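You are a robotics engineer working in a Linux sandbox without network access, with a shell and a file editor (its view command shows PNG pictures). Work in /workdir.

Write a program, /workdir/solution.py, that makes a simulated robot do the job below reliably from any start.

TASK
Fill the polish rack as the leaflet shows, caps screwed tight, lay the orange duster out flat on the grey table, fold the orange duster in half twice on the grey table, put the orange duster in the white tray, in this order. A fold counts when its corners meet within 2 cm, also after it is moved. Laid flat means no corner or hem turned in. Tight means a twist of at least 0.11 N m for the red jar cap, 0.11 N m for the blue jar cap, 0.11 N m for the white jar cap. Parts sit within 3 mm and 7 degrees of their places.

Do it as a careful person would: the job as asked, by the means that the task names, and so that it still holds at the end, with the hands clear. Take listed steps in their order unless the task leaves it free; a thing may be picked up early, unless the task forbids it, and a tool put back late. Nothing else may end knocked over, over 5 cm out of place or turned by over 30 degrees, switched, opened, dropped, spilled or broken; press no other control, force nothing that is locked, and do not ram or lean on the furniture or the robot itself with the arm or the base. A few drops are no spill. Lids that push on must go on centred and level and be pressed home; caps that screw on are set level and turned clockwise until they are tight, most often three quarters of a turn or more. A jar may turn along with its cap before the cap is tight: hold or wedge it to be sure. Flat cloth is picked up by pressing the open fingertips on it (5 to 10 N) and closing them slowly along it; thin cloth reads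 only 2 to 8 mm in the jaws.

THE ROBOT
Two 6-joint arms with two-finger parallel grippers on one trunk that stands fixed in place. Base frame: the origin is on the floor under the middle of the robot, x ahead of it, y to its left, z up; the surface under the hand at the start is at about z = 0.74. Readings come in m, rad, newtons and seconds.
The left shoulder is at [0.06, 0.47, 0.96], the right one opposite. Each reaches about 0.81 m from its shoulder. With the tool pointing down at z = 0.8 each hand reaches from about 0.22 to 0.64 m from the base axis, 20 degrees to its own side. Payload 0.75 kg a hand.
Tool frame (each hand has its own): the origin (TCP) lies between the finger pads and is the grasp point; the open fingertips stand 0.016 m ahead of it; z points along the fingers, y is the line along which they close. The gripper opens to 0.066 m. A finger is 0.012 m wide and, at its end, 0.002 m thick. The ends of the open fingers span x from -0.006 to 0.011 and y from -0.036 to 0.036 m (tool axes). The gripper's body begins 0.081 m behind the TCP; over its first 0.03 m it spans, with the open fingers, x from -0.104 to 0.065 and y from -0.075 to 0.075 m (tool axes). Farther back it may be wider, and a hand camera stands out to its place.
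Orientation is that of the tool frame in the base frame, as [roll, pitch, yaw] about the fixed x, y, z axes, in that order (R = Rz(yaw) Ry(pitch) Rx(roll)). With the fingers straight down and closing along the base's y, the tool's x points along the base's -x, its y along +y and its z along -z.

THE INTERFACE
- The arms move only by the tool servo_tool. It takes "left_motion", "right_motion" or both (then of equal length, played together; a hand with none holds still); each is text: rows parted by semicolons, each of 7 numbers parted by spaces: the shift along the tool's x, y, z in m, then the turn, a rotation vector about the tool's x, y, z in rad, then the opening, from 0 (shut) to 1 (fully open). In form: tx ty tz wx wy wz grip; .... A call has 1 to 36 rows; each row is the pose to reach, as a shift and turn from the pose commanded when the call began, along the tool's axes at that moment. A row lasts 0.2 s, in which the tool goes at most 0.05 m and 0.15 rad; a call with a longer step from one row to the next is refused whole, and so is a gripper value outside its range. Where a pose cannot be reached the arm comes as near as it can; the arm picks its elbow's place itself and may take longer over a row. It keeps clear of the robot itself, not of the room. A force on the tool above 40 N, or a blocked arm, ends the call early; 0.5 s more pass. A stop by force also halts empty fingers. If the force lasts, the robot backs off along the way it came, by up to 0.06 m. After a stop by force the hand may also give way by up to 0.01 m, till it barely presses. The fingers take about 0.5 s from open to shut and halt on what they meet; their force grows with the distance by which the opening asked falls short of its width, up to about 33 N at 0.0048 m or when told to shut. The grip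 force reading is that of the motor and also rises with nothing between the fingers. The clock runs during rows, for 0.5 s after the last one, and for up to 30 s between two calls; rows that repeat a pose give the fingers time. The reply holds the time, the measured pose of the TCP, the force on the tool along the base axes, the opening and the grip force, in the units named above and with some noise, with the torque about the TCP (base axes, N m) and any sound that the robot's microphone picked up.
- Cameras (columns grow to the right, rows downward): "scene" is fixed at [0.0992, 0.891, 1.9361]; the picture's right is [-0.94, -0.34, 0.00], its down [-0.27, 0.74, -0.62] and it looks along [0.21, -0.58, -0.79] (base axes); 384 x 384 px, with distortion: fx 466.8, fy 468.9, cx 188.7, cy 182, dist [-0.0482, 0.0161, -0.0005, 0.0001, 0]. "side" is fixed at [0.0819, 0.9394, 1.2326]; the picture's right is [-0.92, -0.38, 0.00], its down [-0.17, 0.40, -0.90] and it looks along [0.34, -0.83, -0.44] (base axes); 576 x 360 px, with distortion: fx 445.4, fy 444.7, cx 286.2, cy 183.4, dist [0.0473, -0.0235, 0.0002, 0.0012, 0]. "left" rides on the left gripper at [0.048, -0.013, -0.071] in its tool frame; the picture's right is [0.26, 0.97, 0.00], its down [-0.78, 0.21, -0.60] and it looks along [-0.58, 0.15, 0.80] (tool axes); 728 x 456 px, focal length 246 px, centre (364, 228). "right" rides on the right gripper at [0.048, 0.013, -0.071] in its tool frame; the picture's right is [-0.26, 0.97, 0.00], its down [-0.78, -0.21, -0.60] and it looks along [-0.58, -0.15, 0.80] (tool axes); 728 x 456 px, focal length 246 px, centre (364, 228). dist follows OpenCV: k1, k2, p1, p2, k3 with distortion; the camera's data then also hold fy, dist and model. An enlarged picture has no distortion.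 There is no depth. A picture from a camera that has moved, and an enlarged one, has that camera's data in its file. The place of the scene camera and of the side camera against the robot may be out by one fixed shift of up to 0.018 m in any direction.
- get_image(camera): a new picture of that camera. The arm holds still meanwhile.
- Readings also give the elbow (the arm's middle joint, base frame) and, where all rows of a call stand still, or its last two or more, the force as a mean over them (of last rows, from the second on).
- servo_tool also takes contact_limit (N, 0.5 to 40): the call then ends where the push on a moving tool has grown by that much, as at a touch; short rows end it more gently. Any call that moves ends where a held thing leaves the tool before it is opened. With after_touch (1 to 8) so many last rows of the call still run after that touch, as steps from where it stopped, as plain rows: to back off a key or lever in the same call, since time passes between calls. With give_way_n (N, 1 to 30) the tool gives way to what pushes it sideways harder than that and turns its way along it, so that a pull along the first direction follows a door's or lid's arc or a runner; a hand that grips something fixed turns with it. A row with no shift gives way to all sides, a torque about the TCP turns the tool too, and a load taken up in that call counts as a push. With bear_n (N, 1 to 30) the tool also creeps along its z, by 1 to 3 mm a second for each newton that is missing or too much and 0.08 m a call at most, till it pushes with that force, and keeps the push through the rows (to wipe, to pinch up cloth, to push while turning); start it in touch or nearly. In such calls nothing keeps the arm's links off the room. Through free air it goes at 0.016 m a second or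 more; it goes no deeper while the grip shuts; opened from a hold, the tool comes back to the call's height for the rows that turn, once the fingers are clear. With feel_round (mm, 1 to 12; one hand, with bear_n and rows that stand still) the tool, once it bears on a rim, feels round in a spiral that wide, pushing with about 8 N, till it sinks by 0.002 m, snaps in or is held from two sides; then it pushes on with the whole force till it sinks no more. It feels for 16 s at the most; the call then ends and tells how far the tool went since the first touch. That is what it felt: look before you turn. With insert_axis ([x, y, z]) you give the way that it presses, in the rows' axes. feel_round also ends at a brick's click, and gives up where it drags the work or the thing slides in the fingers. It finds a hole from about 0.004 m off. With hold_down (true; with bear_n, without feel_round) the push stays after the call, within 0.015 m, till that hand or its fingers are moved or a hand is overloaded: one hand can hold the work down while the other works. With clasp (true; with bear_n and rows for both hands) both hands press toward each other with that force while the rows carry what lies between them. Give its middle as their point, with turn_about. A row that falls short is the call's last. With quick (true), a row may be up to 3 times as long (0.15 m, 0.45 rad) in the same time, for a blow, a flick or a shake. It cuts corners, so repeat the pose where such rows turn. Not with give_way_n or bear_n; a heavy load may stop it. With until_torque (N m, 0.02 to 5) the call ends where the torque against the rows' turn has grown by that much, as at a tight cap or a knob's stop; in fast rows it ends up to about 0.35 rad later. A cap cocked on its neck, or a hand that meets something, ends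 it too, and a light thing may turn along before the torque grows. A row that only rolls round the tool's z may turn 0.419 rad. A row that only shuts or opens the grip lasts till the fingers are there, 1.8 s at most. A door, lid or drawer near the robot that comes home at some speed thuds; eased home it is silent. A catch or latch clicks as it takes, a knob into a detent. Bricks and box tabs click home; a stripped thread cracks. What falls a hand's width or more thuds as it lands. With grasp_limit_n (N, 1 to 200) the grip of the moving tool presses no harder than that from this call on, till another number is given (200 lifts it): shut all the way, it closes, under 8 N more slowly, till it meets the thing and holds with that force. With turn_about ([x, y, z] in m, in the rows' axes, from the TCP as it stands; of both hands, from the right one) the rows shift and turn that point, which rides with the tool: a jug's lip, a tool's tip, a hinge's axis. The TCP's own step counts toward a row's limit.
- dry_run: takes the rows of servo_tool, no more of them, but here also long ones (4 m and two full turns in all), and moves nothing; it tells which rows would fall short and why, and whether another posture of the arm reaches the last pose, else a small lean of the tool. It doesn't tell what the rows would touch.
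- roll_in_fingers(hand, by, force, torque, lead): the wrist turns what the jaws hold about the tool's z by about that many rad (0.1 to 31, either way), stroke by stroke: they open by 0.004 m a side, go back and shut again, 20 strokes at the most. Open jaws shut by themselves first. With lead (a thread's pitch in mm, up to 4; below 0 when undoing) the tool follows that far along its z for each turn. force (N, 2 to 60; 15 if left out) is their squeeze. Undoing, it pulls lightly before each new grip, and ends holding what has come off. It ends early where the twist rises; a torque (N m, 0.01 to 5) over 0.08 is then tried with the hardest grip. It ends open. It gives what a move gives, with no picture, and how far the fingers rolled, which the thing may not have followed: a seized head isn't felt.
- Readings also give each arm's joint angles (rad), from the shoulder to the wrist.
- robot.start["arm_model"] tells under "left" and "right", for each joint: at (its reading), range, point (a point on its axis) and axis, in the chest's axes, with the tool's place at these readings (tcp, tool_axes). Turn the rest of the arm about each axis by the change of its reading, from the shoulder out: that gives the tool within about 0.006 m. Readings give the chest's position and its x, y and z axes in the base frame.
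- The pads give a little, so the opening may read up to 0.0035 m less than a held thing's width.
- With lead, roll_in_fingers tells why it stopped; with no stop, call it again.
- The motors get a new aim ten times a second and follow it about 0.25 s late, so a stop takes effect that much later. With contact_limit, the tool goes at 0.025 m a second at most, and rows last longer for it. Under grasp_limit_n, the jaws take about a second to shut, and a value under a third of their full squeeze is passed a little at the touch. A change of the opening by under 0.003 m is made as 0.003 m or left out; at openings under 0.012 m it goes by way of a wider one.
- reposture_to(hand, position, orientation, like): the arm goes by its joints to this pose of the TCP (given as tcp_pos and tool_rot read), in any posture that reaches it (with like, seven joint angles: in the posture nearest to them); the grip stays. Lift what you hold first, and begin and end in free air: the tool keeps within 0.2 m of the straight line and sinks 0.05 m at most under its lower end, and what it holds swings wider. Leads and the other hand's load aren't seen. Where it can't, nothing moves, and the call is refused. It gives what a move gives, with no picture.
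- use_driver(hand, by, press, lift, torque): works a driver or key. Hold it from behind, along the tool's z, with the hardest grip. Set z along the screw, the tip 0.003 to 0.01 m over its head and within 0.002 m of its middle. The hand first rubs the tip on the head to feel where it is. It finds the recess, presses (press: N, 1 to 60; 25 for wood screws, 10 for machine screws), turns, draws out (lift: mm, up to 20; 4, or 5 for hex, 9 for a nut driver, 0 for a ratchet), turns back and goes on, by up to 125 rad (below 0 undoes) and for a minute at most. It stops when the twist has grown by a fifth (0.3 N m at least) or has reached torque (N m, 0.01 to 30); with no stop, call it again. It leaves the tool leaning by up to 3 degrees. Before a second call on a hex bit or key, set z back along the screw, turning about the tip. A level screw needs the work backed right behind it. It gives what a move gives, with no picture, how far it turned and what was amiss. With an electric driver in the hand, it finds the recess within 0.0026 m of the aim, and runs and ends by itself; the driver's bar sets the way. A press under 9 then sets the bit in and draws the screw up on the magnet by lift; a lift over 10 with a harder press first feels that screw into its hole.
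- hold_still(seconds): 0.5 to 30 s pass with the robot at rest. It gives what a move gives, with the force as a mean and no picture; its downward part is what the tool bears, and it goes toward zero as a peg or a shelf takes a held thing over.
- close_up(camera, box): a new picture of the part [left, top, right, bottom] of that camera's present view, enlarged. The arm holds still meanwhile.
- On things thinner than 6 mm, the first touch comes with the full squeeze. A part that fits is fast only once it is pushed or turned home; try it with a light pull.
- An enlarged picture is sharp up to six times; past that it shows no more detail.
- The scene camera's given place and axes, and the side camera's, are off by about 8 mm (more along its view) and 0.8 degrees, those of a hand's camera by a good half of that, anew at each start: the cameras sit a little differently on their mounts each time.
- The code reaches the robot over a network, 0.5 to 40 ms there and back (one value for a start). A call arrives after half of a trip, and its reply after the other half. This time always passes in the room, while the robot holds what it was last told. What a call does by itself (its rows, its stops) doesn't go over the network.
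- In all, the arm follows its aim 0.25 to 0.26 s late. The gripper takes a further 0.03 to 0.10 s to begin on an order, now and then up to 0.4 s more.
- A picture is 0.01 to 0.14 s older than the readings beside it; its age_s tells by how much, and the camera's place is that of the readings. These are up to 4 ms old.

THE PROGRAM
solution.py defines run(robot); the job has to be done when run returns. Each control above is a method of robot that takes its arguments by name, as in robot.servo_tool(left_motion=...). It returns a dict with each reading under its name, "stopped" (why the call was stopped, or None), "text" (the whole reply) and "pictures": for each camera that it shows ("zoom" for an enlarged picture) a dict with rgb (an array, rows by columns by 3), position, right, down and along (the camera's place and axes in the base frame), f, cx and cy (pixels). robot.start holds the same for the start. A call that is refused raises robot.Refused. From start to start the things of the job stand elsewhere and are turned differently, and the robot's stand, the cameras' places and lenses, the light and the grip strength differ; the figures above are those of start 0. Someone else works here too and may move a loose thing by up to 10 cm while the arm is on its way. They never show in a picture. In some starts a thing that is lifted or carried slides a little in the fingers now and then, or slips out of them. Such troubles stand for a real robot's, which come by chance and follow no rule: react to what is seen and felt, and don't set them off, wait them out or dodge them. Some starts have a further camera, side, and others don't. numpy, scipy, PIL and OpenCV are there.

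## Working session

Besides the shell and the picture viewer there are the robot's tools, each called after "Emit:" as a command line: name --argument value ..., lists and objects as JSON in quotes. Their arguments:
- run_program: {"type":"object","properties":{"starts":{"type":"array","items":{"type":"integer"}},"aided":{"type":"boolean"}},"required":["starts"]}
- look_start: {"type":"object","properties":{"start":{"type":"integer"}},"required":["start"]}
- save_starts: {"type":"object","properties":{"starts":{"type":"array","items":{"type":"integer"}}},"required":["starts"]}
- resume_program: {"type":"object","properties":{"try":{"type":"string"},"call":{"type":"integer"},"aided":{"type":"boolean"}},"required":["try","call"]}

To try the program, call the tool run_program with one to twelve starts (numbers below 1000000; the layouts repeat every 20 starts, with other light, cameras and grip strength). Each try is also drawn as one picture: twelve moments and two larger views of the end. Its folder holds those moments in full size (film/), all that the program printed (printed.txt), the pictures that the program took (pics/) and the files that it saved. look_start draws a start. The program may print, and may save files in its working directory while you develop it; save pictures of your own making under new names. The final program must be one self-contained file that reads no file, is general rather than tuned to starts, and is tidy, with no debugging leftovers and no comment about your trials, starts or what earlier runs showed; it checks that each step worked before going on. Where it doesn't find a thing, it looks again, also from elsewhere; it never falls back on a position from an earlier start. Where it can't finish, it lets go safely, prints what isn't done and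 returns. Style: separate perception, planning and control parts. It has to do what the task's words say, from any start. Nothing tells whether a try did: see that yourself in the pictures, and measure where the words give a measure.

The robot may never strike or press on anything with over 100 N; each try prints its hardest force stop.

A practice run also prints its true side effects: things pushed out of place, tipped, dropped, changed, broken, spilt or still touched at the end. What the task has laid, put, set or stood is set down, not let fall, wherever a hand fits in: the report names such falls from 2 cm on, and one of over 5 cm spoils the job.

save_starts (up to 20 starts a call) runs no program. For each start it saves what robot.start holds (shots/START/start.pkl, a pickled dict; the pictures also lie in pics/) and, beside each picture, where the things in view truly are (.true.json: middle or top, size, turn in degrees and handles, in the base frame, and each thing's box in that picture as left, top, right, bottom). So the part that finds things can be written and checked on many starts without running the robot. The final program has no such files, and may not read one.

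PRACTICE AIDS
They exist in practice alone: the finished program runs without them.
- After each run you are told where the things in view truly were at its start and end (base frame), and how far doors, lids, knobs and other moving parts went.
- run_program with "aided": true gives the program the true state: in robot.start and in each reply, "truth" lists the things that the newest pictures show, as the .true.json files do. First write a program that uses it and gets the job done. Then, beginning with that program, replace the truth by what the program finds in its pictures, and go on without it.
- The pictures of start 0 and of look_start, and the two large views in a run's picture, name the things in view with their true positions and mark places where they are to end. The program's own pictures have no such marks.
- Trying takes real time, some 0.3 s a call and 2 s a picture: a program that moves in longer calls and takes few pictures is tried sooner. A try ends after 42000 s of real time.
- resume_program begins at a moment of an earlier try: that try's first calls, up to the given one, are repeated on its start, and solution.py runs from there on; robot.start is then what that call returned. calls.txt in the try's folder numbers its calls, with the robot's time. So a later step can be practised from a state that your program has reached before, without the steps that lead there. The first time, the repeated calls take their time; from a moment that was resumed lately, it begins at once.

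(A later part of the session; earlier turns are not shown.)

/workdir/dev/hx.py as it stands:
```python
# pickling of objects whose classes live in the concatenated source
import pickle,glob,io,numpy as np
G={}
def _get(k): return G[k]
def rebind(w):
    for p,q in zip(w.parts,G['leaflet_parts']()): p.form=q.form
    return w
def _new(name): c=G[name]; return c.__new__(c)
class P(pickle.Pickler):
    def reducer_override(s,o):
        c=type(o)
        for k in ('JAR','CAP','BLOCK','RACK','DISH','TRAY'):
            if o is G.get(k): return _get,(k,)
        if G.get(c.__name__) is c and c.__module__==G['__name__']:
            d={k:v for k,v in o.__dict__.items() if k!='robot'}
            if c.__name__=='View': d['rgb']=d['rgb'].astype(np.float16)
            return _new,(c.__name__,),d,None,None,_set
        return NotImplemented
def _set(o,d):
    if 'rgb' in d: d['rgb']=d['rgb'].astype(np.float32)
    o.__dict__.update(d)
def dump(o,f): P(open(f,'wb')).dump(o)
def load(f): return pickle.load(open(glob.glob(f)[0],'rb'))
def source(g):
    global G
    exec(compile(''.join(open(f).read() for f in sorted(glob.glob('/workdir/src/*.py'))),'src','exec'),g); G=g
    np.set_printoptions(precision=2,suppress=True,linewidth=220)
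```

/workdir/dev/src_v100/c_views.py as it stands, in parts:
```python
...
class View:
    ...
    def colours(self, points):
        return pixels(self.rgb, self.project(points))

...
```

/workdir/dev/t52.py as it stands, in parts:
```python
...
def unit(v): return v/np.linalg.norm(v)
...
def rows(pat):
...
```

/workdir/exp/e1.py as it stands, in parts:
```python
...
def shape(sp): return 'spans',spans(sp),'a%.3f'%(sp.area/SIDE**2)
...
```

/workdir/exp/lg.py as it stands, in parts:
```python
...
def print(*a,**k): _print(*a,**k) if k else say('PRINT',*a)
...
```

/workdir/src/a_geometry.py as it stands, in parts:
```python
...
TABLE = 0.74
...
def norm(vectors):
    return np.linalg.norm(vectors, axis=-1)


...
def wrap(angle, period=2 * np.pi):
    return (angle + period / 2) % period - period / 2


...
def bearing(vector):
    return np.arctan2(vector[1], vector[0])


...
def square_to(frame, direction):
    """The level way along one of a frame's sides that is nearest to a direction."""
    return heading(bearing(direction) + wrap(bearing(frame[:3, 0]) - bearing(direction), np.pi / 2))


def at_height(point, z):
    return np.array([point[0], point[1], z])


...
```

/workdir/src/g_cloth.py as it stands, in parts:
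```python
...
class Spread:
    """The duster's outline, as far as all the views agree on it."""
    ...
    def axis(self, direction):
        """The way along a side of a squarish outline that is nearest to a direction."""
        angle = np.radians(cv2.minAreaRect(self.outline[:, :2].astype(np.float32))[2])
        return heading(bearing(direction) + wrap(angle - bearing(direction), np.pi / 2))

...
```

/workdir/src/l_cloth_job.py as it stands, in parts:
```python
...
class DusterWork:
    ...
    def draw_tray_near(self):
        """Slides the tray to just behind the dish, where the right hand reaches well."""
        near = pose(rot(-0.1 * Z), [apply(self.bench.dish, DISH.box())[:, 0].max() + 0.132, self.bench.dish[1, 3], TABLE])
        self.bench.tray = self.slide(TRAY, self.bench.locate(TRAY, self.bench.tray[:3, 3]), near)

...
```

Emit:
run_program --starts '[560,561,562,563,564,566,567,572,574,575,577,579]' --aided true

```text
start 560: the program ran to its end; ended at 3299 s after 1325 calls; force stops 0; side effects: wash tub was pushed out of place; picture: runs/114_start560/film.png
truly, at the start (base frame, m): coarse compound jar middle [0.435, 0.398, 0.773], turned -90.0 degrees; fine compound jar middle [0.435, 0.336, 0.773], turned -90.0 degrees; finish compound jar middle [0.435, 0.46, 0.773], turned -90.0 degrees; rough sanding block middle [0.4, 0.243, 0.774], turned -90.0 degrees; smooth sanding block middle [0.4, 0.289, 0.774], turned -90.0 degrees; red jar cap middle [0.365, 0.336, 0.753], turned 90.0 degrees; blue jar cap middle [0.318, 0.485, 0.752], turned -142.0 degrees; white jar cap middle [0.365, 0.398, 0.753], turned 90.0 degrees; orange duster middle [0.37, -0.2, 0.764], its own corners [[0.382, -0.18, 0.747], [0.447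, -0.255, 0.75], [0.416, -0.161, 0.789], [0.269, -0.097, 0.782]], 31% lying open; grey table top [0.598, 0.045, 0.74], turned -90.0 degrees; linen tray top [0.657, -0.304, 0.744], turned -96.0 degrees; hard rubber board middle [0.46, 0.355, 0.743], turned -90.0 degrees; beech polish rack middle [0.53, 0.355, 0.759], turned -90.0 degrees; blue dish middle [0.398, -0.204, 0.755], turned -86.0 degrees
truly, at the end (base frame, m): coarse compound jar middle [0.435, 0.398, 0.773], turned -90.0 degrees; fine compound jar middle [0.435, 0.336, 0.773], turned -90.0 degrees; finish compound jar middle [0.435, 0.46, 0.773], turned -90.0 degrees; rough sanding block middle [0.4, 0.243, 0.774], turned -90.0 degrees; smooth sanding block middle [0.4, 0.289, 0.774], turned -90.0 degrees; red jar cap middle [0.365, 0.336, 0.753], turned 90.0 degrees; blue jar cap middle [0.318, 0.485, 0.752], turned -142.0 degrees; white jar cap middle [0.365, 0.398, 0.753], turned 90.0 degrees; orange duster middle [0.405, 0.047, 0.747], its own corners [[0.463, -0.09, 0.746], [0.459, 0.178, 0.743], [0.468, 0.186, 0.756], [0.473, -0.083, 0.743]], 51% lying open; grey table top [0.598, 0.045, 0.74], turned -90.0 degrees; linen tray top [0.657, -0.304, 0.744], turned -96.0 degrees; blue dish middle [0.384, -0.306, 0.755], turned -90.0 degrees; hard rubber board middle [0.46, 0.355, 0.743], turned -90.0 degrees; beech polish rack middle [0.53, 0.355, 0.759], turned -90.0 degrees

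start 561: the program ran to its end; ended at 3168 s after 1366 calls; force stops 0; side effects: duster is still touched; picture: runs/114_start561/film.png
truly, at the start (base frame, m): coarse compound jar middle [0.435, 0.398, 0.773], turned -90.0 degrees; fine compound jar middle [0.435, 0.336, 0.773], turned -90.0 degrees; finish compound jar middle [0.373, 0.519, 0.769], turned 89.0 degrees; rough sanding block middle [0.4, 0.243, 0.774], turned -90.0 degrees; smooth sanding block middle [0.4, 0.289, 0.774], turned -90.0 degrees; red jar cap middle [0.365, 0.336, 0.753], turned 90.0 degrees; blue jar cap middle [0.452, 0.461, 0.753], turned -164.0 degrees; white jar cap middle [0.365, 0.398, 0.753], turned 90.0 degrees; orange duster middle [0.371, -0.273, 0.764], its own corners [[0.386, -0.255, 0.747], [0.439, -0.339, 0.75], [0.423, -0.242, 0.789], [0.288, -0.155, 0.782]], 31% lying open; grey table top [0.598, 0.045, 0.74], turned -90.0 degrees; linen tray top [0.649, -0.305, 0.744], turned -82.0 degrees; hard rubber board middle [0.46, 0.355, 0.743], turned -90.0 degrees; beech polish rack middle [0.53, 0.355, 0.759], turned -90.0 degrees; blue dish middle [0.398, -0.281, 0.755], turned -95.0 degrees
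truly, at the end (base frame, m): coarse compound jar middle [0.435, 0.398, 0.773], turned -90.0 degrees; fine compound jar middle [0.435, 0.336, 0.773], turned -90.0 degrees; finish compound jar middle [0.373, 0.519, 0.769], turned 89.0 degrees; rough sanding block middle [0.401, 0.24, 0.774], turned -100.0 degrees; smooth sanding block middle [0.4, 0.289, 0.774], turned -90.0 degrees; red jar cap middle [0.365, 0.336, 0.753], turned 90.0 degrees; blue jar cap middle [0.452, 0.461, 0.753], turned -164.0 degrees; white jar cap middle [0.365, 0.398, 0.753], turned 90.0 degrees; orange duster middle [0.407, 0.012, 0.747], its own corners [[0.465, -0.141, 0.743], [0.468, -0.109, 0.749], [0.439, 0.169, 0.749], [0.482, 0.135, 0.743]], 53% lying open; grey table top [0.598, 0.045, 0.74], turned -90.0 degrees; linen tray top [0.608, -0.305, 0.744], turned -99.0 degrees; blue dish middle [0.373, -0.312, 0.755], turned -92.0 degrees; hard rubber board middle [0.46, 0.355, 0.743], turned -90.0 degrees; beech polish rack middle [0.53, 0.355, 0.759], turned -90.0 degrees; white tray middle [0.608, -0.305, 0.752], turned -99.0 degrees

start 562: the program ran to its end; ended at 3322 s after 1323 calls; force stops 1, the hardest at 40 N; side effects: none; picture: runs/114_start562/film.png
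truly, at the start (base frame, m): coarse compound jar middle [0.485, 0.348, 0.773], turned -90.0 degrees; fine compound jar middle [0.485, 0.286, 0.773], turned -90.0 degrees; finish compound jar middle [0.445, 0.443, 0.773], turned -45.0 degrees; rough sanding block middle [0.45, 0.193, 0.774], turned -90.0 degrees; smooth sanding block middle [0.45, 0.239, 0.774], turned -90.0 degrees; red jar cap middle [0.415, 0.286, 0.753], turned 90.0 degrees; blue jar cap middle [0.362, 0.444, 0.751], turned -52.0 degrees; white jar cap middle [0.415, 0.348, 0.753], turned 90.0 degrees; orange duster middle [0.409, -0.369, 0.764], its own corners [[0.42, -0.348, 0.747], [0.49, -0.419, 0.75], [0.453, -0.327, 0.789], [0.303, -0.271, 0.782]], 31% lying open; grey table top [0.648, -0.005, 0.74], turned -90.0 degrees; linen tray top [0.695, -0.39, 0.744], turned -89.0 degrees; blue dish middle [0.437, -0.371, 0.755], turned -82.0 degrees; hard rubber board middle [0.51, 0.305, 0.743], turned -90.0 degrees; beech polish rack middle [0.58, 0.305, 0.759], turned -90.0 degrees
truly, at the end (base frame, m): coarse compound jar middle [0.485, 0.348, 0.773], turned -90.0 degrees; fine compound jar middle [0.485, 0.286, 0.773], turned -90.0 degrees; finish compound jar middle [0.445, 0.443, 0.773], turned -45.0 degrees; rough sanding block middle [0.45, 0.193, 0.774], turned -90.0 degrees; smooth sanding block middle [0.45, 0.239, 0.774], turned -90.0 degrees; red jar cap middle [0.415, 0.286, 0.753], turned 90.0 degrees; blue jar cap middle [0.362, 0.444, 0.751], turned -52.0 degrees; white jar cap middle [0.415, 0.348, 0.753], turned 90.0 degrees; orange duster middle [0.406, -0.013, 0.747], its own corners [[0.467, 0.126, 0.748], [0.461, 0.124, 0.743], [0.462, -0.151, 0.743], [0.47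, -0.151, 0.746]], 51% lying open; grey table top [0.648, -0.005, 0.74], turned -90.0 degrees; linen tray top [0.695, -0.39, 0.744], turned -89.0 degrees; hard rubber board middle [0.51, 0.305, 0.743], turned -90.0 degrees; blue dish middle [0.438, -0.375, 0.755], turned -82.0 degrees; beech polish rack middle [0.58, 0.305, 0.759], turned -90.0 degrees

start 563: the program ran to its end; ended at 3241 s after 1329 calls; force stops 0; side effects: duster is still touched; picture: runs/114_start563/film.png
truly, at the start (base frame, m): coarse compound jar middle [0.485, 0.348, 0.773], turned -90.0 degrees; fine compound jar middle [0.485, 0.286, 0.773], turned -90.0 degrees; finish compound jar middle [0.487, 0.426, 0.773], turned 33.0 degrees; rough sanding block middle [0.45, 0.193, 0.774], turned -90.0 degrees; smooth sanding block middle [0.45, 0.239, 0.774], turned -90.0 degrees; red jar cap middle [0.415, 0.286, 0.753], turned 90.0 degrees; blue jar cap middle [0.396, 0.398, 0.753], turned -22.0 degrees; white jar cap middle [0.415, 0.348, 0.753], turned 90.0 degrees; orange duster middle [0.421, -0.36, 0.764], its own corners [[0.435, -0.342, 0.747], [0.493, -0.422, 0.75], [0.471, -0.326, 0.789], [0.331, -0.248, 0.782]], 32% lying open; grey table top [0.648, -0.005, 0.74], turned -90.0 degrees; linen tray top [0.684, -0.386, 0.744], turned -90.0 degrees; blue dish middle [0.448, -0.367, 0.755], turned -91.0 degrees
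truly, at the end (base frame, m): coarse compound jar middle [0.485, 0.348, 0.773], turned -90.0 degrees; fine compound jar middle [0.485, 0.286, 0.773], turned -90.0 degrees; finish compound jar middle [0.487, 0.426, 0.773], turned 33.0 degrees; rough sanding block middle [0.46, 0.192, 0.774], turned -92.0 degrees; smooth sanding block middle [0.45, 0.239, 0.774], turned -90.0 degrees; red jar cap middle [0.415, 0.286, 0.753], turned 90.0 degrees; blue jar cap middle [0.396, 0.398, 0.753], turned -22.0 degrees; white jar cap middle [0.415, 0.348, 0.753], turned 90.0 degrees; orange duster middle [0.427, -0.042, 0.747], its own corners [[0.499, 0.098, 0.743], [0.469, 0.101, 0.746], [0.478, -0.166, 0.755], [0.489, -0.17, 0.743]], 52% lying open; grey table top [0.648, -0.005, 0.74], turned -90.0 degrees; linen tray top [0.684, -0.386, 0.744], turned -90.0 degrees; blue dish middle [0.447, -0.371, 0.755], turned -92.0 degrees; hard rubber board middle [0.51, 0.305, 0.743], turned -90.0 degrees; beech polish rack middle [0.58, 0.305, 0.759], turned -90.0 degrees; white tray middle [0.684, -0.386, 0.752], turned -90.0 degrees; polish leaflet middle [0.875, -0.005, 0.873], turned -90.0 degrees

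start 564: the program ran to its end; ended at 3228 s after 1330 calls; force stops 0; side effects: duster is still touched; picture: runs/114_start564/film.png
truly, at the start (base frame, m): coarse compound jar middle [0.435, 0.298, 0.773], turned -90.0 degrees; fine compound jar middle [0.435, 0.236, 0.773], turned -90.0 degrees; finish compound jar middle [0.308, 0.325, 0.77], turned 61.0 degrees; rough sanding block middle [0.4, 0.143, 0.774], turned -90.0 degrees; smooth sanding block middle [0.4, 0.189, 0.774], turned -90.0 degrees; red jar cap middle [0.365, 0.236, 0.753], turned 90.0 degrees; blue jar cap middle [0.444, 0.403, 0.753], turned -163.0 degrees; white jar cap middle [0.365, 0.298, 0.753], turned 90.0 degrees; orange duster middle [0.369, -0.39, 0.764], its own corners [[0.382, -0.372, 0.747], [0.442, -0.451, 0.75], [0.418, -0.355, 0.789], [0.276, -0.28, 0.782]], 32% lying open; grey table top [0.598, -0.055, 0.74], turned -90.0 degrees; linen tray top [0.652, -0.408, 0.744], turned -96.0 degrees; hard rubber board middle [0.46, 0.255, 0.743], turned -90.0 degrees; beech polish rack middle [0.53, 0.255, 0.759], turned -90.0 degrees
truly, at the end (base frame, m): coarse compound jar middle [0.435, 0.298, 0.773], turned -90.0 degrees; fine compound jar middle [0.435, 0.236, 0.773], turned -90.0 degrees; finish compound jar middle [0.308, 0.325, 0.77], turned 62.0 degrees; rough sanding block middle [0.397, 0.108, 0.755], turned 106.0 degrees; smooth sanding block middle [0.399, 0.16, 0.764], turned -92.0 degrees; red jar cap middle [0.365, 0.236, 0.753], turned 90.0 degrees; blue jar cap middle [0.444, 0.403, 0.753], turned -163.0 degrees; white jar cap middle [0.365, 0.298, 0.753], turned 90.0 degrees; orange duster middle [0.344, -0.053, 0.994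], its own corners [[0.298, -0.045, 0.908], [0.283, -0.008, 1.086], [0.362, 0.027, 0.936], [0.41, -0.062, 0.833]], 16% lying open; grey table top [0.598, -0.055, 0.74], turned -90.0 degrees; linen tray top [0.652, -0.408, 0.744], turned -96.0 degrees

start 566: the program ran to its end; ended at 3347 s after 1452 calls; force stops 0; side effects: wash tub was pushed out of place; picture: runs/114_start566/film.png
truly, at the start (base frame, m): coarse compound jar middle [0.472, 0.376, 0.773], turned 147.0 degrees; fine compound jar middle [0.485, 0.286, 0.773], turned -90.0 degrees; finish compound jar middle [0.472, 0.439, 0.773], turned 147.0 degrees; rough sanding block middle [0.45, 0.193, 0.774], turned -90.0 degrees; smooth sanding block middle [0.45, 0.239, 0.774], turned -90.0 degrees; red jar cap middle [0.415, 0.286, 0.753], turned 90.0 degrees; blue jar cap middle [0.367, 0.413, 0.752], turned 105.0 degrees; white jar cap middle [0.415, 0.348, 0.753], turned 90.0 degrees; orange duster middle [0.406, -0.215, 0.764], its own corners [[0.421, -0.197, 0.747], [0.477, -0.278, 0.75], [0.457, -0.182, 0.789], [0.319, -0.1, 0.782]], 32% lying open; grey table top [0.648, -0.005, 0.74], turned -90.0 degrees; linen tray top [0.699, -0.365, 0.744], turned -104.0 degrees; blue dish middle [0.434, -0.222, 0.755], turned -92.0 degrees; hard rubber board middle [0.51, 0.305, 0.743], turned -90.0 degrees; beech polish rack middle [0.58, 0.305, 0.759], turned -90.0 degrees
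truly, at the end (base frame, m): coarse compound jar middle [0.472, 0.376, 0.773], turned 147.0 degrees; fine compound jar middle [0.485, 0.286, 0.773], turned -90.0 degrees; finish compound jar middle [0.472, 0.439, 0.773], turned 147.0 degrees; rough sanding block middle [0.45, 0.193, 0.774], turned -90.0 degrees; smooth sanding block middle [0.45, 0.239, 0.774], turned -90.0 degrees; red jar cap middle [0.415, 0.286, 0.753], turned 90.0 degrees; blue jar cap middle [0.367, 0.413, 0.752], turned 105.0 degrees; white jar cap middle [0.415, 0.348, 0.753], turned 90.0 degrees; orange duster middle [0.43, -0.065, 0.744], its own corners [[0.36, 0.104, 0.746], [0.611, 0.002, 0.747], [0.453, -0.124, 0.743], [0.268, -0.142, 0.707]], 92% lying open; grey table top [0.648, -0.005, 0.74], turned -90.0 degrees; linen tray top [0.665, -0.358, 0.744], turned -99.0 degrees; hard rubber board middle [0.51, 0.305, 0.743], turned -90.0 degrees; blue dish middle [0.422, -0.359, 0.755], turned -91.0 degrees; beech polish rack middle [0.58, 0.305, 0.759], turned -90.0 degrees; white tray middle [0.665, -0.358, 0.752], turned -99.0 degrees

start 567: the program ran to its end; ended at 3328 s after 1312 calls; force stops 1, the hardest at 40 N; side effects: duster is still touched; picture: runs/114_start567/film.png
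truly, at the start (base frame, m): coarse compound jar middle [0.485, 0.348, 0.773], turned -90.0 degrees; fine compound jar middle [0.485, 0.286, 0.773], turned -90.0 degrees; finish compound jar middle [0.492, 0.459, 0.771], turned 99.0 degrees; rough sanding block middle [0.45, 0.193, 0.774], turned -90.0 degrees; smooth sanding block middle [0.45, 0.239, 0.774], turned -90.0 degrees; red jar cap middle [0.415, 0.286, 0.753], turned 90.0 degrees; blue jar cap middle [0.406, 0.444, 0.753], turned -120.0 degrees; white jar cap middle [0.43, 0.389, 0.753], turned -86.0 degrees; orange duster middle [0.408, -0.352, 0.764], its own corners [[0.422, -0.334, 0.747], [0.479, -0.415, 0.75], [0.459, -0.319, 0.789], [0.319, -0.239, 0.782]], 32% lying open; grey table top [0.648, -0.005, 0.74], turned -90.0 degrees; linen tray top [0.708, -0.382, 0.744], turned -71.0 degrees; blue dish middle [0.435, -0.36, 0.755], turned -92.0 degrees
truly, at the end (base frame, m): coarse compound jar middle [0.485, 0.348, 0.773], turned -90.0 degrees; fine compound jar middle [0.485, 0.286, 0.773], turned -90.0 degrees; finish compound jar middle [0.496, 0.464, 0.77], turned 91.0 degrees; rough sanding block middle [0.453, 0.19, 0.774], turned -90.0 degrees; smooth sanding block middle [0.45, 0.239, 0.774], turned -90.0 degrees; red jar cap middle [0.415, 0.286, 0.753], turned 90.0 degrees; blue jar cap middle [0.406, 0.444, 0.753], turned -120.0 degrees; white jar cap middle [0.43, 0.389, 0.753], turned -86.0 degrees; orange duster middle [0.47, -0.051, 0.743], its own corners [[0.366, 0.102, 0.743], [0.611, 0.046, 0.763], [0.55, -0.192, 0.743], [0.304, -0.152, 0.743]], 96% lying open; grey table top [0.648, -0.005, 0.74], turned -90.0 degrees; linen tray top [0.708, -0.382, 0.744], turned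 -71.0 degrees; blue dish middle [0.435, -0.36, 0.755], turned -92.0 degrees; white tray middle [0.708, -0.382, 0.752], turned -71.0 degrees; beech polish rack middle [0.58, 0.305, 0.759], turned -90.0 degrees; hard rubber board middle [0.51, 0.305, 0.743], turned -90.0 degrees; polish leaflet middle [0.881, -0.001, 0.873], turned -90.0 degrees

start 572: the program ran to its end; ended at 3231 s after 1345 calls; force stops 0; side effects: duster is still touched; picture: runs/114_start572/film.png
truly, at the start (base frame, m): coarse compound jar middle [0.435, 0.298, 0.773], turned -90.0 degrees; fine compound jar middle [0.435, 0.236, 0.773], turned -90.0 degrees; finish compound jar middle [0.308, 0.334, 0.77], turned 165.0 degrees; rough sanding block middle [0.4, 0.143, 0.774], turned -90.0 degrees; smooth sanding block middle [0.317, 0.408, 0.768], turned -57.0 degrees; red jar cap middle [0.365, 0.236, 0.753], turned 90.0 degrees; blue jar cap middle [0.379, 0.411, 0.751], turned -79.0 degrees; white jar cap middle [0.365, 0.298, 0.753], turned 90.0 degrees; orange duster middle [0.384, -0.404, 0.764], its own corners [[0.398, -0.385, 0.747], [0.457, -0.465, 0.75], [0.434, -0.369, 0.789], [0.293, -0.292, 0.782]], 31% lying open; grey table top [0.598, -0.055, 0.74], turned -90.0 degrees; linen tray top [0.657, -0.419, 0.744], turned -97.0 degrees; hard rubber board middle [0.46, 0.255, 0.743], turned -90.0 degrees; beech polish rack middle [0.53, 0.255, 0.759], turned -90.0 degrees; blue dish middle [0.412, -0.41, 0.755], turned -91.0 degrees
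truly, at the end (base frame, m): coarse compound jar middle [0.435, 0.298, 0.773], turned -90.0 degrees; fine compound jar middle [0.435, 0.236, 0.773], turned -90.0 degrees; finish compound jar middle [0.308, 0.334, 0.77], turned 165.0 degrees; rough sanding block middle [0.4, 0.143, 0.774], turned -90.0 degrees; smooth sanding block middle [0.317, 0.408, 0.768], turned -57.0 degrees; red jar cap middle [0.365, 0.236, 0.753], turned 90.0 degrees; blue jar cap middle [0.379, 0.411, 0.751], turned -79.0 degrees; white jar cap middle [0.365, 0.298, 0.753], turned 90.0 degrees; orange duster middle [0.431, -0.085, 0.745], its own corners [[0.34, -0.216, 0.756], [0.572, -0.201, 0.755], [0.543, 0.07, 0.745], [0.348, 0.023, 0.754]], 86% lying open; grey table top [0.598, -0.055, 0.74], turned -90.0 degrees; linen tray top [0.657, -0.419, 0.744], turned -98.0 degrees; blue dish middle [0.412, -0.41, 0.755], turned -91.0 degrees; hard rubber board middle [0.46, 0.255, 0.743], turned -90.0 degrees; beech polish rack middle [0.53, 0.255, 0.759], turned -90.0 degrees; white tray middle [0.657, -0.419, 0.752], turned -98.0 degrees

start 574: the program ran to its end; ended at 3242 s after 1299 calls; force stops 0; side effects: wash tub was pushed out of place; duster is still touched; picture: runs/114_start574/film.png
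truly, at the start (base frame, m): coarse compound jar middle [0.435, 0.298, 0.773], turned -90.0 degrees; fine compound jar middle [0.435, 0.236, 0.773], turned -90.0 degrees; finish compound jar middle [0.375, 0.415, 0.77], turned -27.0 degrees; rough sanding block middle [0.4, 0.143, 0.774], turned -90.0 degrees; smooth sanding block middle [0.4, 0.189, 0.774], turned -90.0 degrees; red jar cap middle [0.365, 0.236, 0.753], turned 90.0 degrees; blue jar cap middle [0.316, 0.41, 0.751], turned 109.0 degrees; white jar cap middle [0.365, 0.298, 0.753], turned 90.0 degrees; orange duster middle [0.372, -0.37, 0.764], its own corners [[0.384, -0.35, 0.747], [0.448, -0.427, 0.75], [0.42, -0.332, 0.789], [0.274, -0.264, 0.782]], 32% lying open; grey table top [0.598, -0.055, 0.74], turned -90.0 degrees; linen tray top [0.648, -0.439, 0.744], turned -82.0 degrees; hard rubber board middle [0.46, 0.255, 0.743], turned -90.0 degrees; blue dish middle [0.4, -0.375, 0.755], turned -87.0 degrees; beech polish rack middle [0.53, 0.255, 0.759], turned -90.0 degrees
truly, at the end (base frame, m): coarse compound jar middle [0.435, 0.298, 0.773], turned -90.0 degrees; fine compound jar middle [0.435, 0.236, 0.773], turned -90.0 degrees; finish compound jar middle [0.375, 0.415, 0.77], turned -26.0 degrees; rough sanding block middle [0.403, 0.125, 0.755], turned -170.0 degrees; smooth sanding block middle [0.4, 0.189, 0.774], turned -90.0 degrees; red jar cap middle [0.365, 0.236, 0.753], turned 90.0 degrees; blue jar cap middle [0.316, 0.41, 0.751], turned 109.0 degrees; white jar cap middle [0.365, 0.298, 0.753], turned 90.0 degrees; orange duster middle [0.513, -0.106, 0.752], its own corners [[0.44, -0.17, 0.747], [0.406, -0.055, 0.751], [0.479, -0.098, 0.743], [0.533, -0.139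, 0.745]], 47% lying open; grey table top [0.598, -0.055, 0.74], turned -90.0 degrees; linen tray top [0.648, -0.439, 0.744], turned -82.0 degrees; blue dish middle [0.373, -0.421, 0.755], turned -90.0 degrees; hard rubber board middle [0.46, 0.255, 0.743], turned -90.0 degrees; beech polish rack middle [0.53, 0.255, 0.759], turned -90.0 degrees; white tray middle [0.648, -0.439, 0.752], turned -82.0 degrees; polish leaflet middle [0.825, -0.055, 0.873], turned -90.0 degrees

start 575: the program ran to its end; ended at 3162 s after 1288 calls; force stops 0; side effects: duster is still touched; picture: runs/114_start575/film.png
truly, at the start (base frame, m): coarse compound jar middle [0.435, 0.298, 0.773], turned -90.0 degrees; fine compound jar middle [0.435, 0.236, 0.773], turned -90.0 degrees; finish compound jar middle [0.362, 0.421, 0.77], turned -20.0 degrees; rough sanding block middle [0.4, 0.143, 0.774], turned -90.0 degrees; smooth sanding block middle [0.4, 0.189, 0.774], turned -90.0 degrees; red jar cap middle [0.365, 0.236, 0.753], turned 90.0 degrees; blue jar cap middle [0.317, 0.35, 0.751], turned -76.0 degrees; white jar cap middle [0.365, 0.298, 0.753], turned 90.0 degrees; orange duster middle [0.369, -0.401, 0.764], its own corners [[0.383, -0.384, 0.747], [0.437, -0.467, 0.75], [0.42, -0.37, 0.789], [0.285, -0.284, 0.782]], 31% lying open; grey table top [0.598, -0.055, 0.74], turned -90.0 degrees; linen tray top [0.653, -0.422, 0.744], turned -98.0 degrees; blue dish middle [0.396, -0.41, 0.755], turned -94.0 degrees; hard rubber board middle [0.46, 0.255, 0.743], turned -90.0 degrees; beech polish rack middle [0.53, 0.255, 0.759], turned -90.0 degrees; white tray middle [0.653, -0.422, 0.752], turned -98.0 degrees
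truly, at the end (base frame, m): coarse compound jar middle [0.435, 0.298, 0.773], turned -90.0 degrees; fine compound jar middle [0.435, 0.236, 0.773], turned -90.0 degrees; finish compound jar middle [0.362, 0.421, 0.77], turned -20.0 degrees; rough sanding block middle [0.4, 0.143, 0.774], turned -90.0 degrees; smooth sanding block middle [0.4, 0.189, 0.774], turned -90.0 degrees; red jar cap middle [0.365, 0.236, 0.753], turned 90.0 degrees; blue jar cap middle [0.317, 0.35, 0.751], turned -76.0 degrees; white jar cap middle [0.365, 0.298, 0.753], turned 90.0 degrees; orange duster middle [0.394, -0.092, 0.752], its own corners [[0.514, -0.044, 0.743], [0.311, -0.225, 0.746], [0.388, -0.187, 0.743], [0.31, -0.018, 0.743]], 43% lying open; grey table top [0.598, -0.055, 0.74], turned -90.0 degrees; linen tray top [0.653, -0.422, 0.744], turned -98.0 degrees; blue dish middle [0.396, -0.41, 0.755], turned -94.0 degrees; hard rubber board middle [0.46, 0.255, 0.743], turned -90.0 degrees; beech polish rack middle [0.53, 0.255, 0.759], turned -90.0 degrees; white tray middle [0.653, -0.422, 0.752], turned -98.0 degrees

start 577: the program ran to its end; ended at 3343 s after 1385 calls; force stops 0; side effects: none; picture: runs/114_start577/film.png
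truly, at the start (base frame, m): coarse compound jar middle [0.435, 0.298, 0.773], turned -90.0 degrees; fine compound jar middle [0.435, 0.236, 0.773], turned -90.0 degrees; finish compound jar middle [0.43, 0.389, 0.773], turned 95.0 degrees; rough sanding block middle [0.4, 0.143, 0.774], turned -90.0 degrees; smooth sanding block middle [0.4, 0.189, 0.774], turned -90.0 degrees; red jar cap middle [0.365, 0.236, 0.753], turned 90.0 degrees; blue jar cap middle [0.315, 0.414, 0.747], turned 138.0 degrees; white jar cap middle [0.351, 0.34, 0.753], turned -15.0 degrees; orange duster middle [0.357, -0.366, 0.764], its own corners [[0.37, -0.347, 0.747], [0.433, -0.423, 0.75], [0.405, -0.328, 0.789], [0.259, -0.261, 0.782]], 31% lying open; grey table top [0.598, -0.055, 0.74], turned -90.0 degrees; linen tray top [0.638, -0.409, 0.744], turned -90.0 degrees; hard rubber board middle [0.46, 0.255, 0.743], turned -90.0 degrees; beech polish rack middle [0.53, 0.255, 0.759], turned -90.0 degrees; blue dish middle [0.385, -0.371, 0.755], turned -87.0 degrees
truly, at the end (base frame, m): coarse compound jar middle [0.435, 0.298, 0.773], turned -90.0 degrees; fine compound jar middle [0.435, 0.236, 0.773], turned -90.0 degrees; finish compound jar middle [0.43, 0.389, 0.773], turned 95.0 degrees; rough sanding block middle [0.397, 0.17, 0.763], turned -77.0 degrees; smooth sanding block middle [0.349, 0.21, 0.765], turned -79.0 degrees; red jar cap middle [0.365, 0.238, 0.753], turned 90.0 degrees; blue jar cap middle [0.315, 0.414, 0.747], turned 138.0 degrees; white jar cap middle [0.351, 0.34, 0.753], turned -15.0 degrees; orange duster middle [0.607, -0.41, 0.756], its own corners [[0.553, -0.339, 0.747], [0.558, -0.35, 0.769], [0.543, -0.335, 0.758], [0.547, -0.336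, 0.753]], 28% lying open; grey table top [0.598, -0.055, 0.74], turned -90.0 degrees; linen tray top [0.623, -0.403, 0.744], turned -96.0 degrees; blue dish middle [0.387, -0.408, 0.755], turned -90.0 degrees; white tray middle [0.623, -0.403, 0.752], turned -96.0 degrees

start 579: the program ran to its end; ended at 3322 s after 1390 calls; force stops 1, the hardest at 40 N; side effects: wash tub was pushed out of place; duster is still touched; picture: runs/114_start579/film.png
truly, at the start (base frame, m): coarse compound jar middle [0.435, 0.498, 0.773], turned -90.0 degrees; fine compound jar middle [0.435, 0.436, 0.773], turned -90.0 degrees; finish compound jar middle [0.426, 0.572, 0.773], turned 14.0 degrees; rough sanding block middle [0.4, 0.343, 0.774], turned -90.0 degrees; smooth sanding block middle [0.4, 0.389, 0.774], turned -90.0 degrees; red jar cap middle [0.365, 0.436, 0.753], turned 90.0 degrees; blue jar cap middle [0.345, 0.542, 0.753], turned -3.0 degrees; white jar cap middle [0.365, 0.498, 0.753], turned 90.0 degrees; orange duster middle [0.364, -0.126, 0.764], its own corners [[0.377, -0.107, 0.747], [0.439, -0.184, 0.75], [0.413, -0.089, 0.789], [0.269, -0.018, 0.782]], 32% lying open; grey table top [0.598, 0.145, 0.74], turned -90.0 degrees; linen tray top [0.625, -0.195, 0.744], turned -90.0 degrees; blue dish middle [0.392, -0.131, 0.755], turned -88.0 degrees; hard rubber board middle [0.46, 0.455, 0.743], turned -90.0 degrees; beech polish rack middle [0.53, 0.455, 0.759], turned -90.0 degrees; white tray middle [0.625, -0.195, 0.752], turned -90.0 degrees
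truly, at the end (base frame, m): coarse compound jar middle [0.435, 0.498, 0.773], turned -90.0 degrees; fine compound jar middle [0.435, 0.436, 0.773], turned -90.0 degrees; finish compound jar middle [0.426, 0.572, 0.773], turned 14.0 degrees; rough sanding block middle [0.4, 0.343, 0.774], turned -90.0 degrees; smooth sanding block middle [0.4, 0.389, 0.774], turned -90.0 degrees; red jar cap middle [0.365, 0.436, 0.753], turned 90.0 degrees; blue jar cap middle [0.345, 0.542, 0.753], turned -3.0 degrees; white jar cap middle [0.365, 0.498, 0.753], turned 90.0 degrees; orange duster middle [0.533, 0.007, 0.753], its own corners [[0.462, 0.111, 0.751], [0.486, 0.003, 0.743], [0.49, -0.019, 0.753], [0.551, 0.04, 0.765]], 34% lying open; grey table top [0.598, 0.145, 0.74], turned -90.0 degrees; linen tray top [0.629, -0.28, 0.744], turned -95.0 degrees; polish leaflet middle [0.825, 0.145, 0.873], turned -90.0 degrees; blue dish middle [0.391, -0.289, 0.755], turned -90.0 degrees; white tray middle [0.629, -0.28, 0.752], turned -95.0 degrees; beech polish rack middle [0.53, 0.455, 0.759], turned -90.0 degrees; hard rubber board middle [0.46, 0.455, 0.743], turned -90.0 degrees
```

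```bash
cd /workdir
cat > dev/t58.py <<'E'
import sys,numpy as np; sys.path.insert(0,'/workdir/dev')
from t52 import rows,offs,I
from scipy.optimize import least_squares
R=[(int(r['start']),*r['par'],*r['pinch_f1'],*(1000*np.r_[r['L'][:2],r['R'][:2],r['shear'],r['near']]),r['yaw']) for r in rows(sys.argv[1]) if 'L' in r]
R=np.array(R); names='start skew twist slant bias width oL oR Lx Ly Rx Ry shear near yaw'.split(); c=dict(zip(names,R.T)); print(len(R))
def reg(y,xs,lab):
    A=np.column_stack([np.ones(len(y))]+[(c[k]-c[k].mean())/c[k].std() for k in xs]); f=least_squares(lambda p:A@p-y,np.zeros(A.shape[1]),loss='soft_l1',f_scale=3)
    print(lab,'c %.1f'%f.x[0],' '.join('%s %.1f'%(k,v) for k,v in zip(xs,f.x[1:])),'| mad %.1f'%(1.48*np.median(abs(f.fun))))
for k in 'Lx Ly Rx Ry'.split(): reg(c[k],'skew twist slant bias width shear yaw oL oR'.split(),k)
reg(c['shear'],['slant'],'shear')
for k in 'skew twist slant bias width'.split():
    for v in np.unique(c[k]):
        m=c[k]==v; print(k,v,m.sum(),*[('%s'%n,np.percentile(c[n][m],[15,50,85]).round().astype(int).tolist()) for n in('Lx','Ly','Rx','Ry','shear')])
E
python dev/t58.py 114 | sed "s/[(),']//g"; python dev/t52.py 114 | grep '|' | cut -c1-160; for s in runs/114*; do grep -cE "survey.*spread" $s/out.txt; grep -E "EXC|JOINTS|force" $s/out.txt | cut -c1-150; done | paste -sd' '
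```

```text
110
Lx c 8.1 skew -0.2 twist -1.0 slant -0.4 bias -0.2 width 0.1 shear 0.1 yaw -0.5 oL -0.3 oR 0.1 | mad 5.1
Ly c 1.7 skew 1.7 twist 0.8 slant -0.0 bias -0.4 width 0.1 shear 1.3 yaw 0.6 oL 0.1 oR -0.0 | mad 3.6
Rx c 8.8 skew -0.5 twist -0.2 slant 0.7 bias -0.5 width 0.7 shear -1.4 yaw -0.1 oL -0.6 oR -0.9 | mad 3.7
Ry c 0.6 skew 1.4 twist -0.1 slant 0.2 bias -0.8 width 0.3 shear 1.5 yaw 1.1 oL 0.6 oR 0.3 | mad 3.1
shear c 0.1 slant 1.5 | mad 4.1
skew 0.0 76 Lx [3 8 13] Ly [-4 1 8] Rx [5 9 14] Ry [-6 -1 5] shear [-4 -1 4]
skew 0.1 34 Lx [4 7 16] Ly [1 4 15] Rx [4 8 13] Ry [-1 4 8] shear [-5 2 5]
twist 0.0 33 Lx [4 9 18] Ly [-3 1 14] Rx [6 9 13] Ry [-3 2 6] shear [-3 1 3]
twist 0.12 42 Lx [3 8 13] Ly [-3 1 11] Rx [5 9 14] Ry [-3 0 6] shear [-4 -1 4]
twist 0.3 35 Lx [2 7 11] Ly [-1 2 8] Rx [4 9 16] Ry [-6 0 7] shear [-6 0 4]
slant 0.0 73 Lx [4 8 16] Ly [-3 1 12] Rx [5 9 13] Ry [-4 0 5] shear [-5 -1 3]
slant 0.1 37 Lx [3 7 12] Ly [-1 2 7] Rx [3 9 14] Ry [-3 3 7] shear [-2 3 6]
bias -1.0 45 Lx [6 8 14] Ly [-2 2 8] Rx [6 9 13] Ry [-2 3 5] shear [-5 0 5]
bias 2.0 65 Lx [2 8 13] Ly [-4 1 13] Rx [4 8 14] Ry [-6 -1 7] shear [-4 0 4]
width 38.0 54 Lx [2 8 16] Ly [-4 1 13] Rx [4 8 12] Ry [-5 0 6] shear [-4 1 4]
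width 46.0 56 Lx [4 8 13] Ly [-3 2 8] Rx [6 9 14] Ry [-3 0 6] shear [-5 -1 4]
561 227 0 0.3 0 2 46 sh 2 n268 [4.3, 5.8] L 4  8  4 R 6  7  1 | 6  6 -6 / 3  6  6 M 12 | 7 10 -6 /-12 -13 -9 M 16 done
561 776 0 0.3 0.1 2 46 sh 8 n269 [4.1, 6.0] L 1  5 11 R 7  5  3 | 5  8 -7 / 2 -6 -9 M 16 | 8  9 -9 / -2 -13 -12 M 19 done
566 347 0.1 0.12 0 -1 46 sh 6 n265 [4.3, 4.1] L 7  8  5 R 7  5  3 | 9  9 -7 / 7 11  8 M 17 | 8 11 -3 / 2  7 -5 M 18 done
566 724 0 0 0.1 -1 38 sh 16 n261 [5.6, 5.4] L 9  5  4 R 2 10 22 | 4  4 -12 / 11 12  6 M 17 | 5  6 -15 / 3  6  9 M 21 done
566 896 0.1 0.12 0 2 46 sh 5 n272 [4.7, 4.4] L 8  5  9 R 7  6 14 | 5 10 -7 / 9  5  2 M 17 | 6 11  0 / 1 -4 -16 M 17 done
566 1279 0 0 0.1 2 38 sh 5 n269 [6.2, 4.0] L -3  7  7 R 11  6  0 | 7  8 -5 / -3 -2 -7 M 14 | 8 11  1 / -1 -7 -21 M 21 done
567 414 0.1 0.3 0.1 -1 38 sh 10 n261 [4.3, 4.9] L 9  5  6 R 3  3  5 | 4  9 -13 / 10 10  8 M 22 skip staging
572 684 0.1 0 0 -1 46 sh 4 n261 [4.4, 7.8] L 10  6  3 R 9  3  5 | 6  8 -10 / 10  7 -1 M 20 | 7 11 -7 / 5  0 -9 M 20 done
577 1282 0.1 0 0.1 -1 46 sh 7 n269 [4.0, 4.0] L 7  6  6 R 11  4  3 | 6  9 -6 / 7  8  0 M 17 | 6 10 -6 / 2  3 -10 M 21 done
579 1249 0.1 0.12 0 -1 46 sh -3 n267 [4.4, 4.4] L 9  5  4 R 9  3  4 | 4 14 -5 / 9 10  4 M 20 | 4 15 -4 / 6  5  1 M 20 done
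71 67 69 [266 656s/1214]   call servo_tool {} stopped in row 16 (left hand): the force on the tool passed its limit at 40 N (the readings are from after the st 75 72 60 70 [1266 3198s/5798]   call servo_tool {} stopped in row 12 (right hand): the force on the tool passed its limit at 40 N (the readings are from after the 69 68 70 72 71 [587 1371s/2583]   call servo_tool {} stopped in row 9 (right hand): the force on the tool passed its limit at 40 N (the readings are from after the s
```

```bash
cd /workdir; cat > dev/t59.py <<'E'
"""cache rectified inspection views"""
import sys,glob,pickle; sys.path.insert(0,'/workdir/dev')
import hx; hx.source(globals())
from collections import Counter
S=[]
for f in sorted(glob.glob('/workdir/runs/11[014]*/v/*.ins')):
    V,C,c,t,stage=hx.load(f)
    if C is None: continue
    S.append((f[14:17]+f[23:26]+':'+f[-9:-5],stage,[(p,round(np.degrees(np.arcsin(unit(v.eye-c)[2]))),round(norm(v.eye-c),2),int(v.joints[0]*0+1)) for p,v in V]))
print(len(S)); print(Counter((s[1],p[0],p[1]//5*5) for s in S for p in s[2]).most_common(24)); print(Counter(s[1] for s in S))
from t52 import rows
for r in list(rows('111'))+list(rows('114')):
    if 'tow' in r and r['why']=='done':
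        ck=max((int(f[f.rindex('staged')+6:-4]),f) for f in glob.glob(r['dir']+'/ck_sp*.pkl')+glob.glob(r['dir']+'/ck_staged*.pkl') if 'staged' in f and int(f[f.rindex('staged')+6:-4])<r['tow']['n'])[1]
        views,C,w,*_=hx.load(r['dir']+'/v/%04ds.spr'%r['tow']['n']); sp=Spread(views,TABLE+.016); b=square_to(w.bench.tray,Y); o=np.cross(Z,b); d=sp.outline-w.bench.tray[:3,3]
        print(r['start'],np.round(1000*np.array([(d@b).min(),(d@b).max(),(d@o).min(),(d@o).max()])).astype(int),round(np.degrees(wrap(bearing(sp.axis(b))-bearing(b)))),end='; ')
E
python dev/t59.py; python - <<'E'
import sys,glob; sys.path.insert(0,'/workdir/dev')
import hx; hx.source(globals())
def rect(v,c,cell=.00025,hu=.035,hz=(-.025,.03)):
    n=unit(at_height(v.eye-c,0)); u=np.cross(Z,n); U,Zs=np.meshgrid(np.arange(-hu,hu,cell),np.arange(hz[1],hz[0],-cell)); return v.colours(c+U[...,None]*u+Zs[...,None]*Z),u
ims=[]
for f in sorted(glob.glob('/workdir/runs/114*/v/*.ins'))[:12]:
    V,C,c,t,stage=hx.load(f)
    for p,v in V:
        if p in(-20,110,140):
            im,u=rect(v,c); im=np.ascontiguousarray((255*(np.clip(im,0,255)/255)**.7).astype(np.uint8)[...,::-1]); cv2.putText(im,'%s %d %s'%(f[-9:-5],p,np.round((C-C[0])@u*1000).astype(int)[1:]),(3,12),0,.4,(255,255,255)); ims.append(im)
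k=6; ims=ims[:24]
while len(ims)%k: ims.append(ims[0]*0)
cv2.imwrite('/workdir/view/m.png',np.vstack([np.hstack(ims[i:i+k]) for i in range(0,len(ims),k)]))
E
```

```text
71
[(('shove', 110, 20), 38), (('shove', 50, 20), 35), (('tow', 20, 25), 26), (('tow', 110, 25), 26), (('shove', 20, 25), 22), (('shove', 20, 20), 21), (('tow', 50, 25), 16), (('shove', -20, 25), 14), (('tow', 140, 25), 9), (('tow', -20, 40), 8), (('shove', 70, 20), 8), (('tow', -20, 35), 7), (('shove', 110, 15), 6), (('tow', -20, 25), 5), (('tow', -20, 30), 3), (('tow', 45, 20), 1), (('tow', 70, 20), 1), (('tow', 110, 20), 1), (('tow', -40, 45), 1), (('tow', 20, 30), 1), (('tow', 45, 30), 1), (('tow', 70, 25), 1), (('shove', 20, 15), 1), (('shove', 70, 15), 1)]
Counter({'shove': 44, 'tow': 27})
543 [-69  75 -59  86] 2; 543 [-86  60 -60  90] 6; 543 [-73  70 -66  79] 1; 543 [-89  61 -71  75] 1; 543 [-89  61 -68  79] -1; 545 [-92  59 -61  90] 6; 550 [-88  67 -61  89] 8; 552 [-85  66 -73  83] -6; 554 [-85  68 -75  73] -5; 554 [-79  71 -76  75] -5; 556 [-78  65 -68  81] 1; 557 [-96  64 -57  97] 9; 557 [-92  66 -55  98] 9; 557 [-88  62 -58  91] 6; 557 [-93  59 -62  84] 6; 557 [-79  65 -59  87] 2; 561 [-88  56 -72  74] -3; 561 [-86  68 -60  88] 6; 566 [-79  66 -61  85] 3; 566 [-77  67 -68  76] -1; 566 [-82  64 -71  74] -4; 566 [-75  69 -73  72] 0; 572 [-82  66 -70  79] -3; 577 [-80  63 -61  87] 2; 579 [-83  65 -64  87] 6; 
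```

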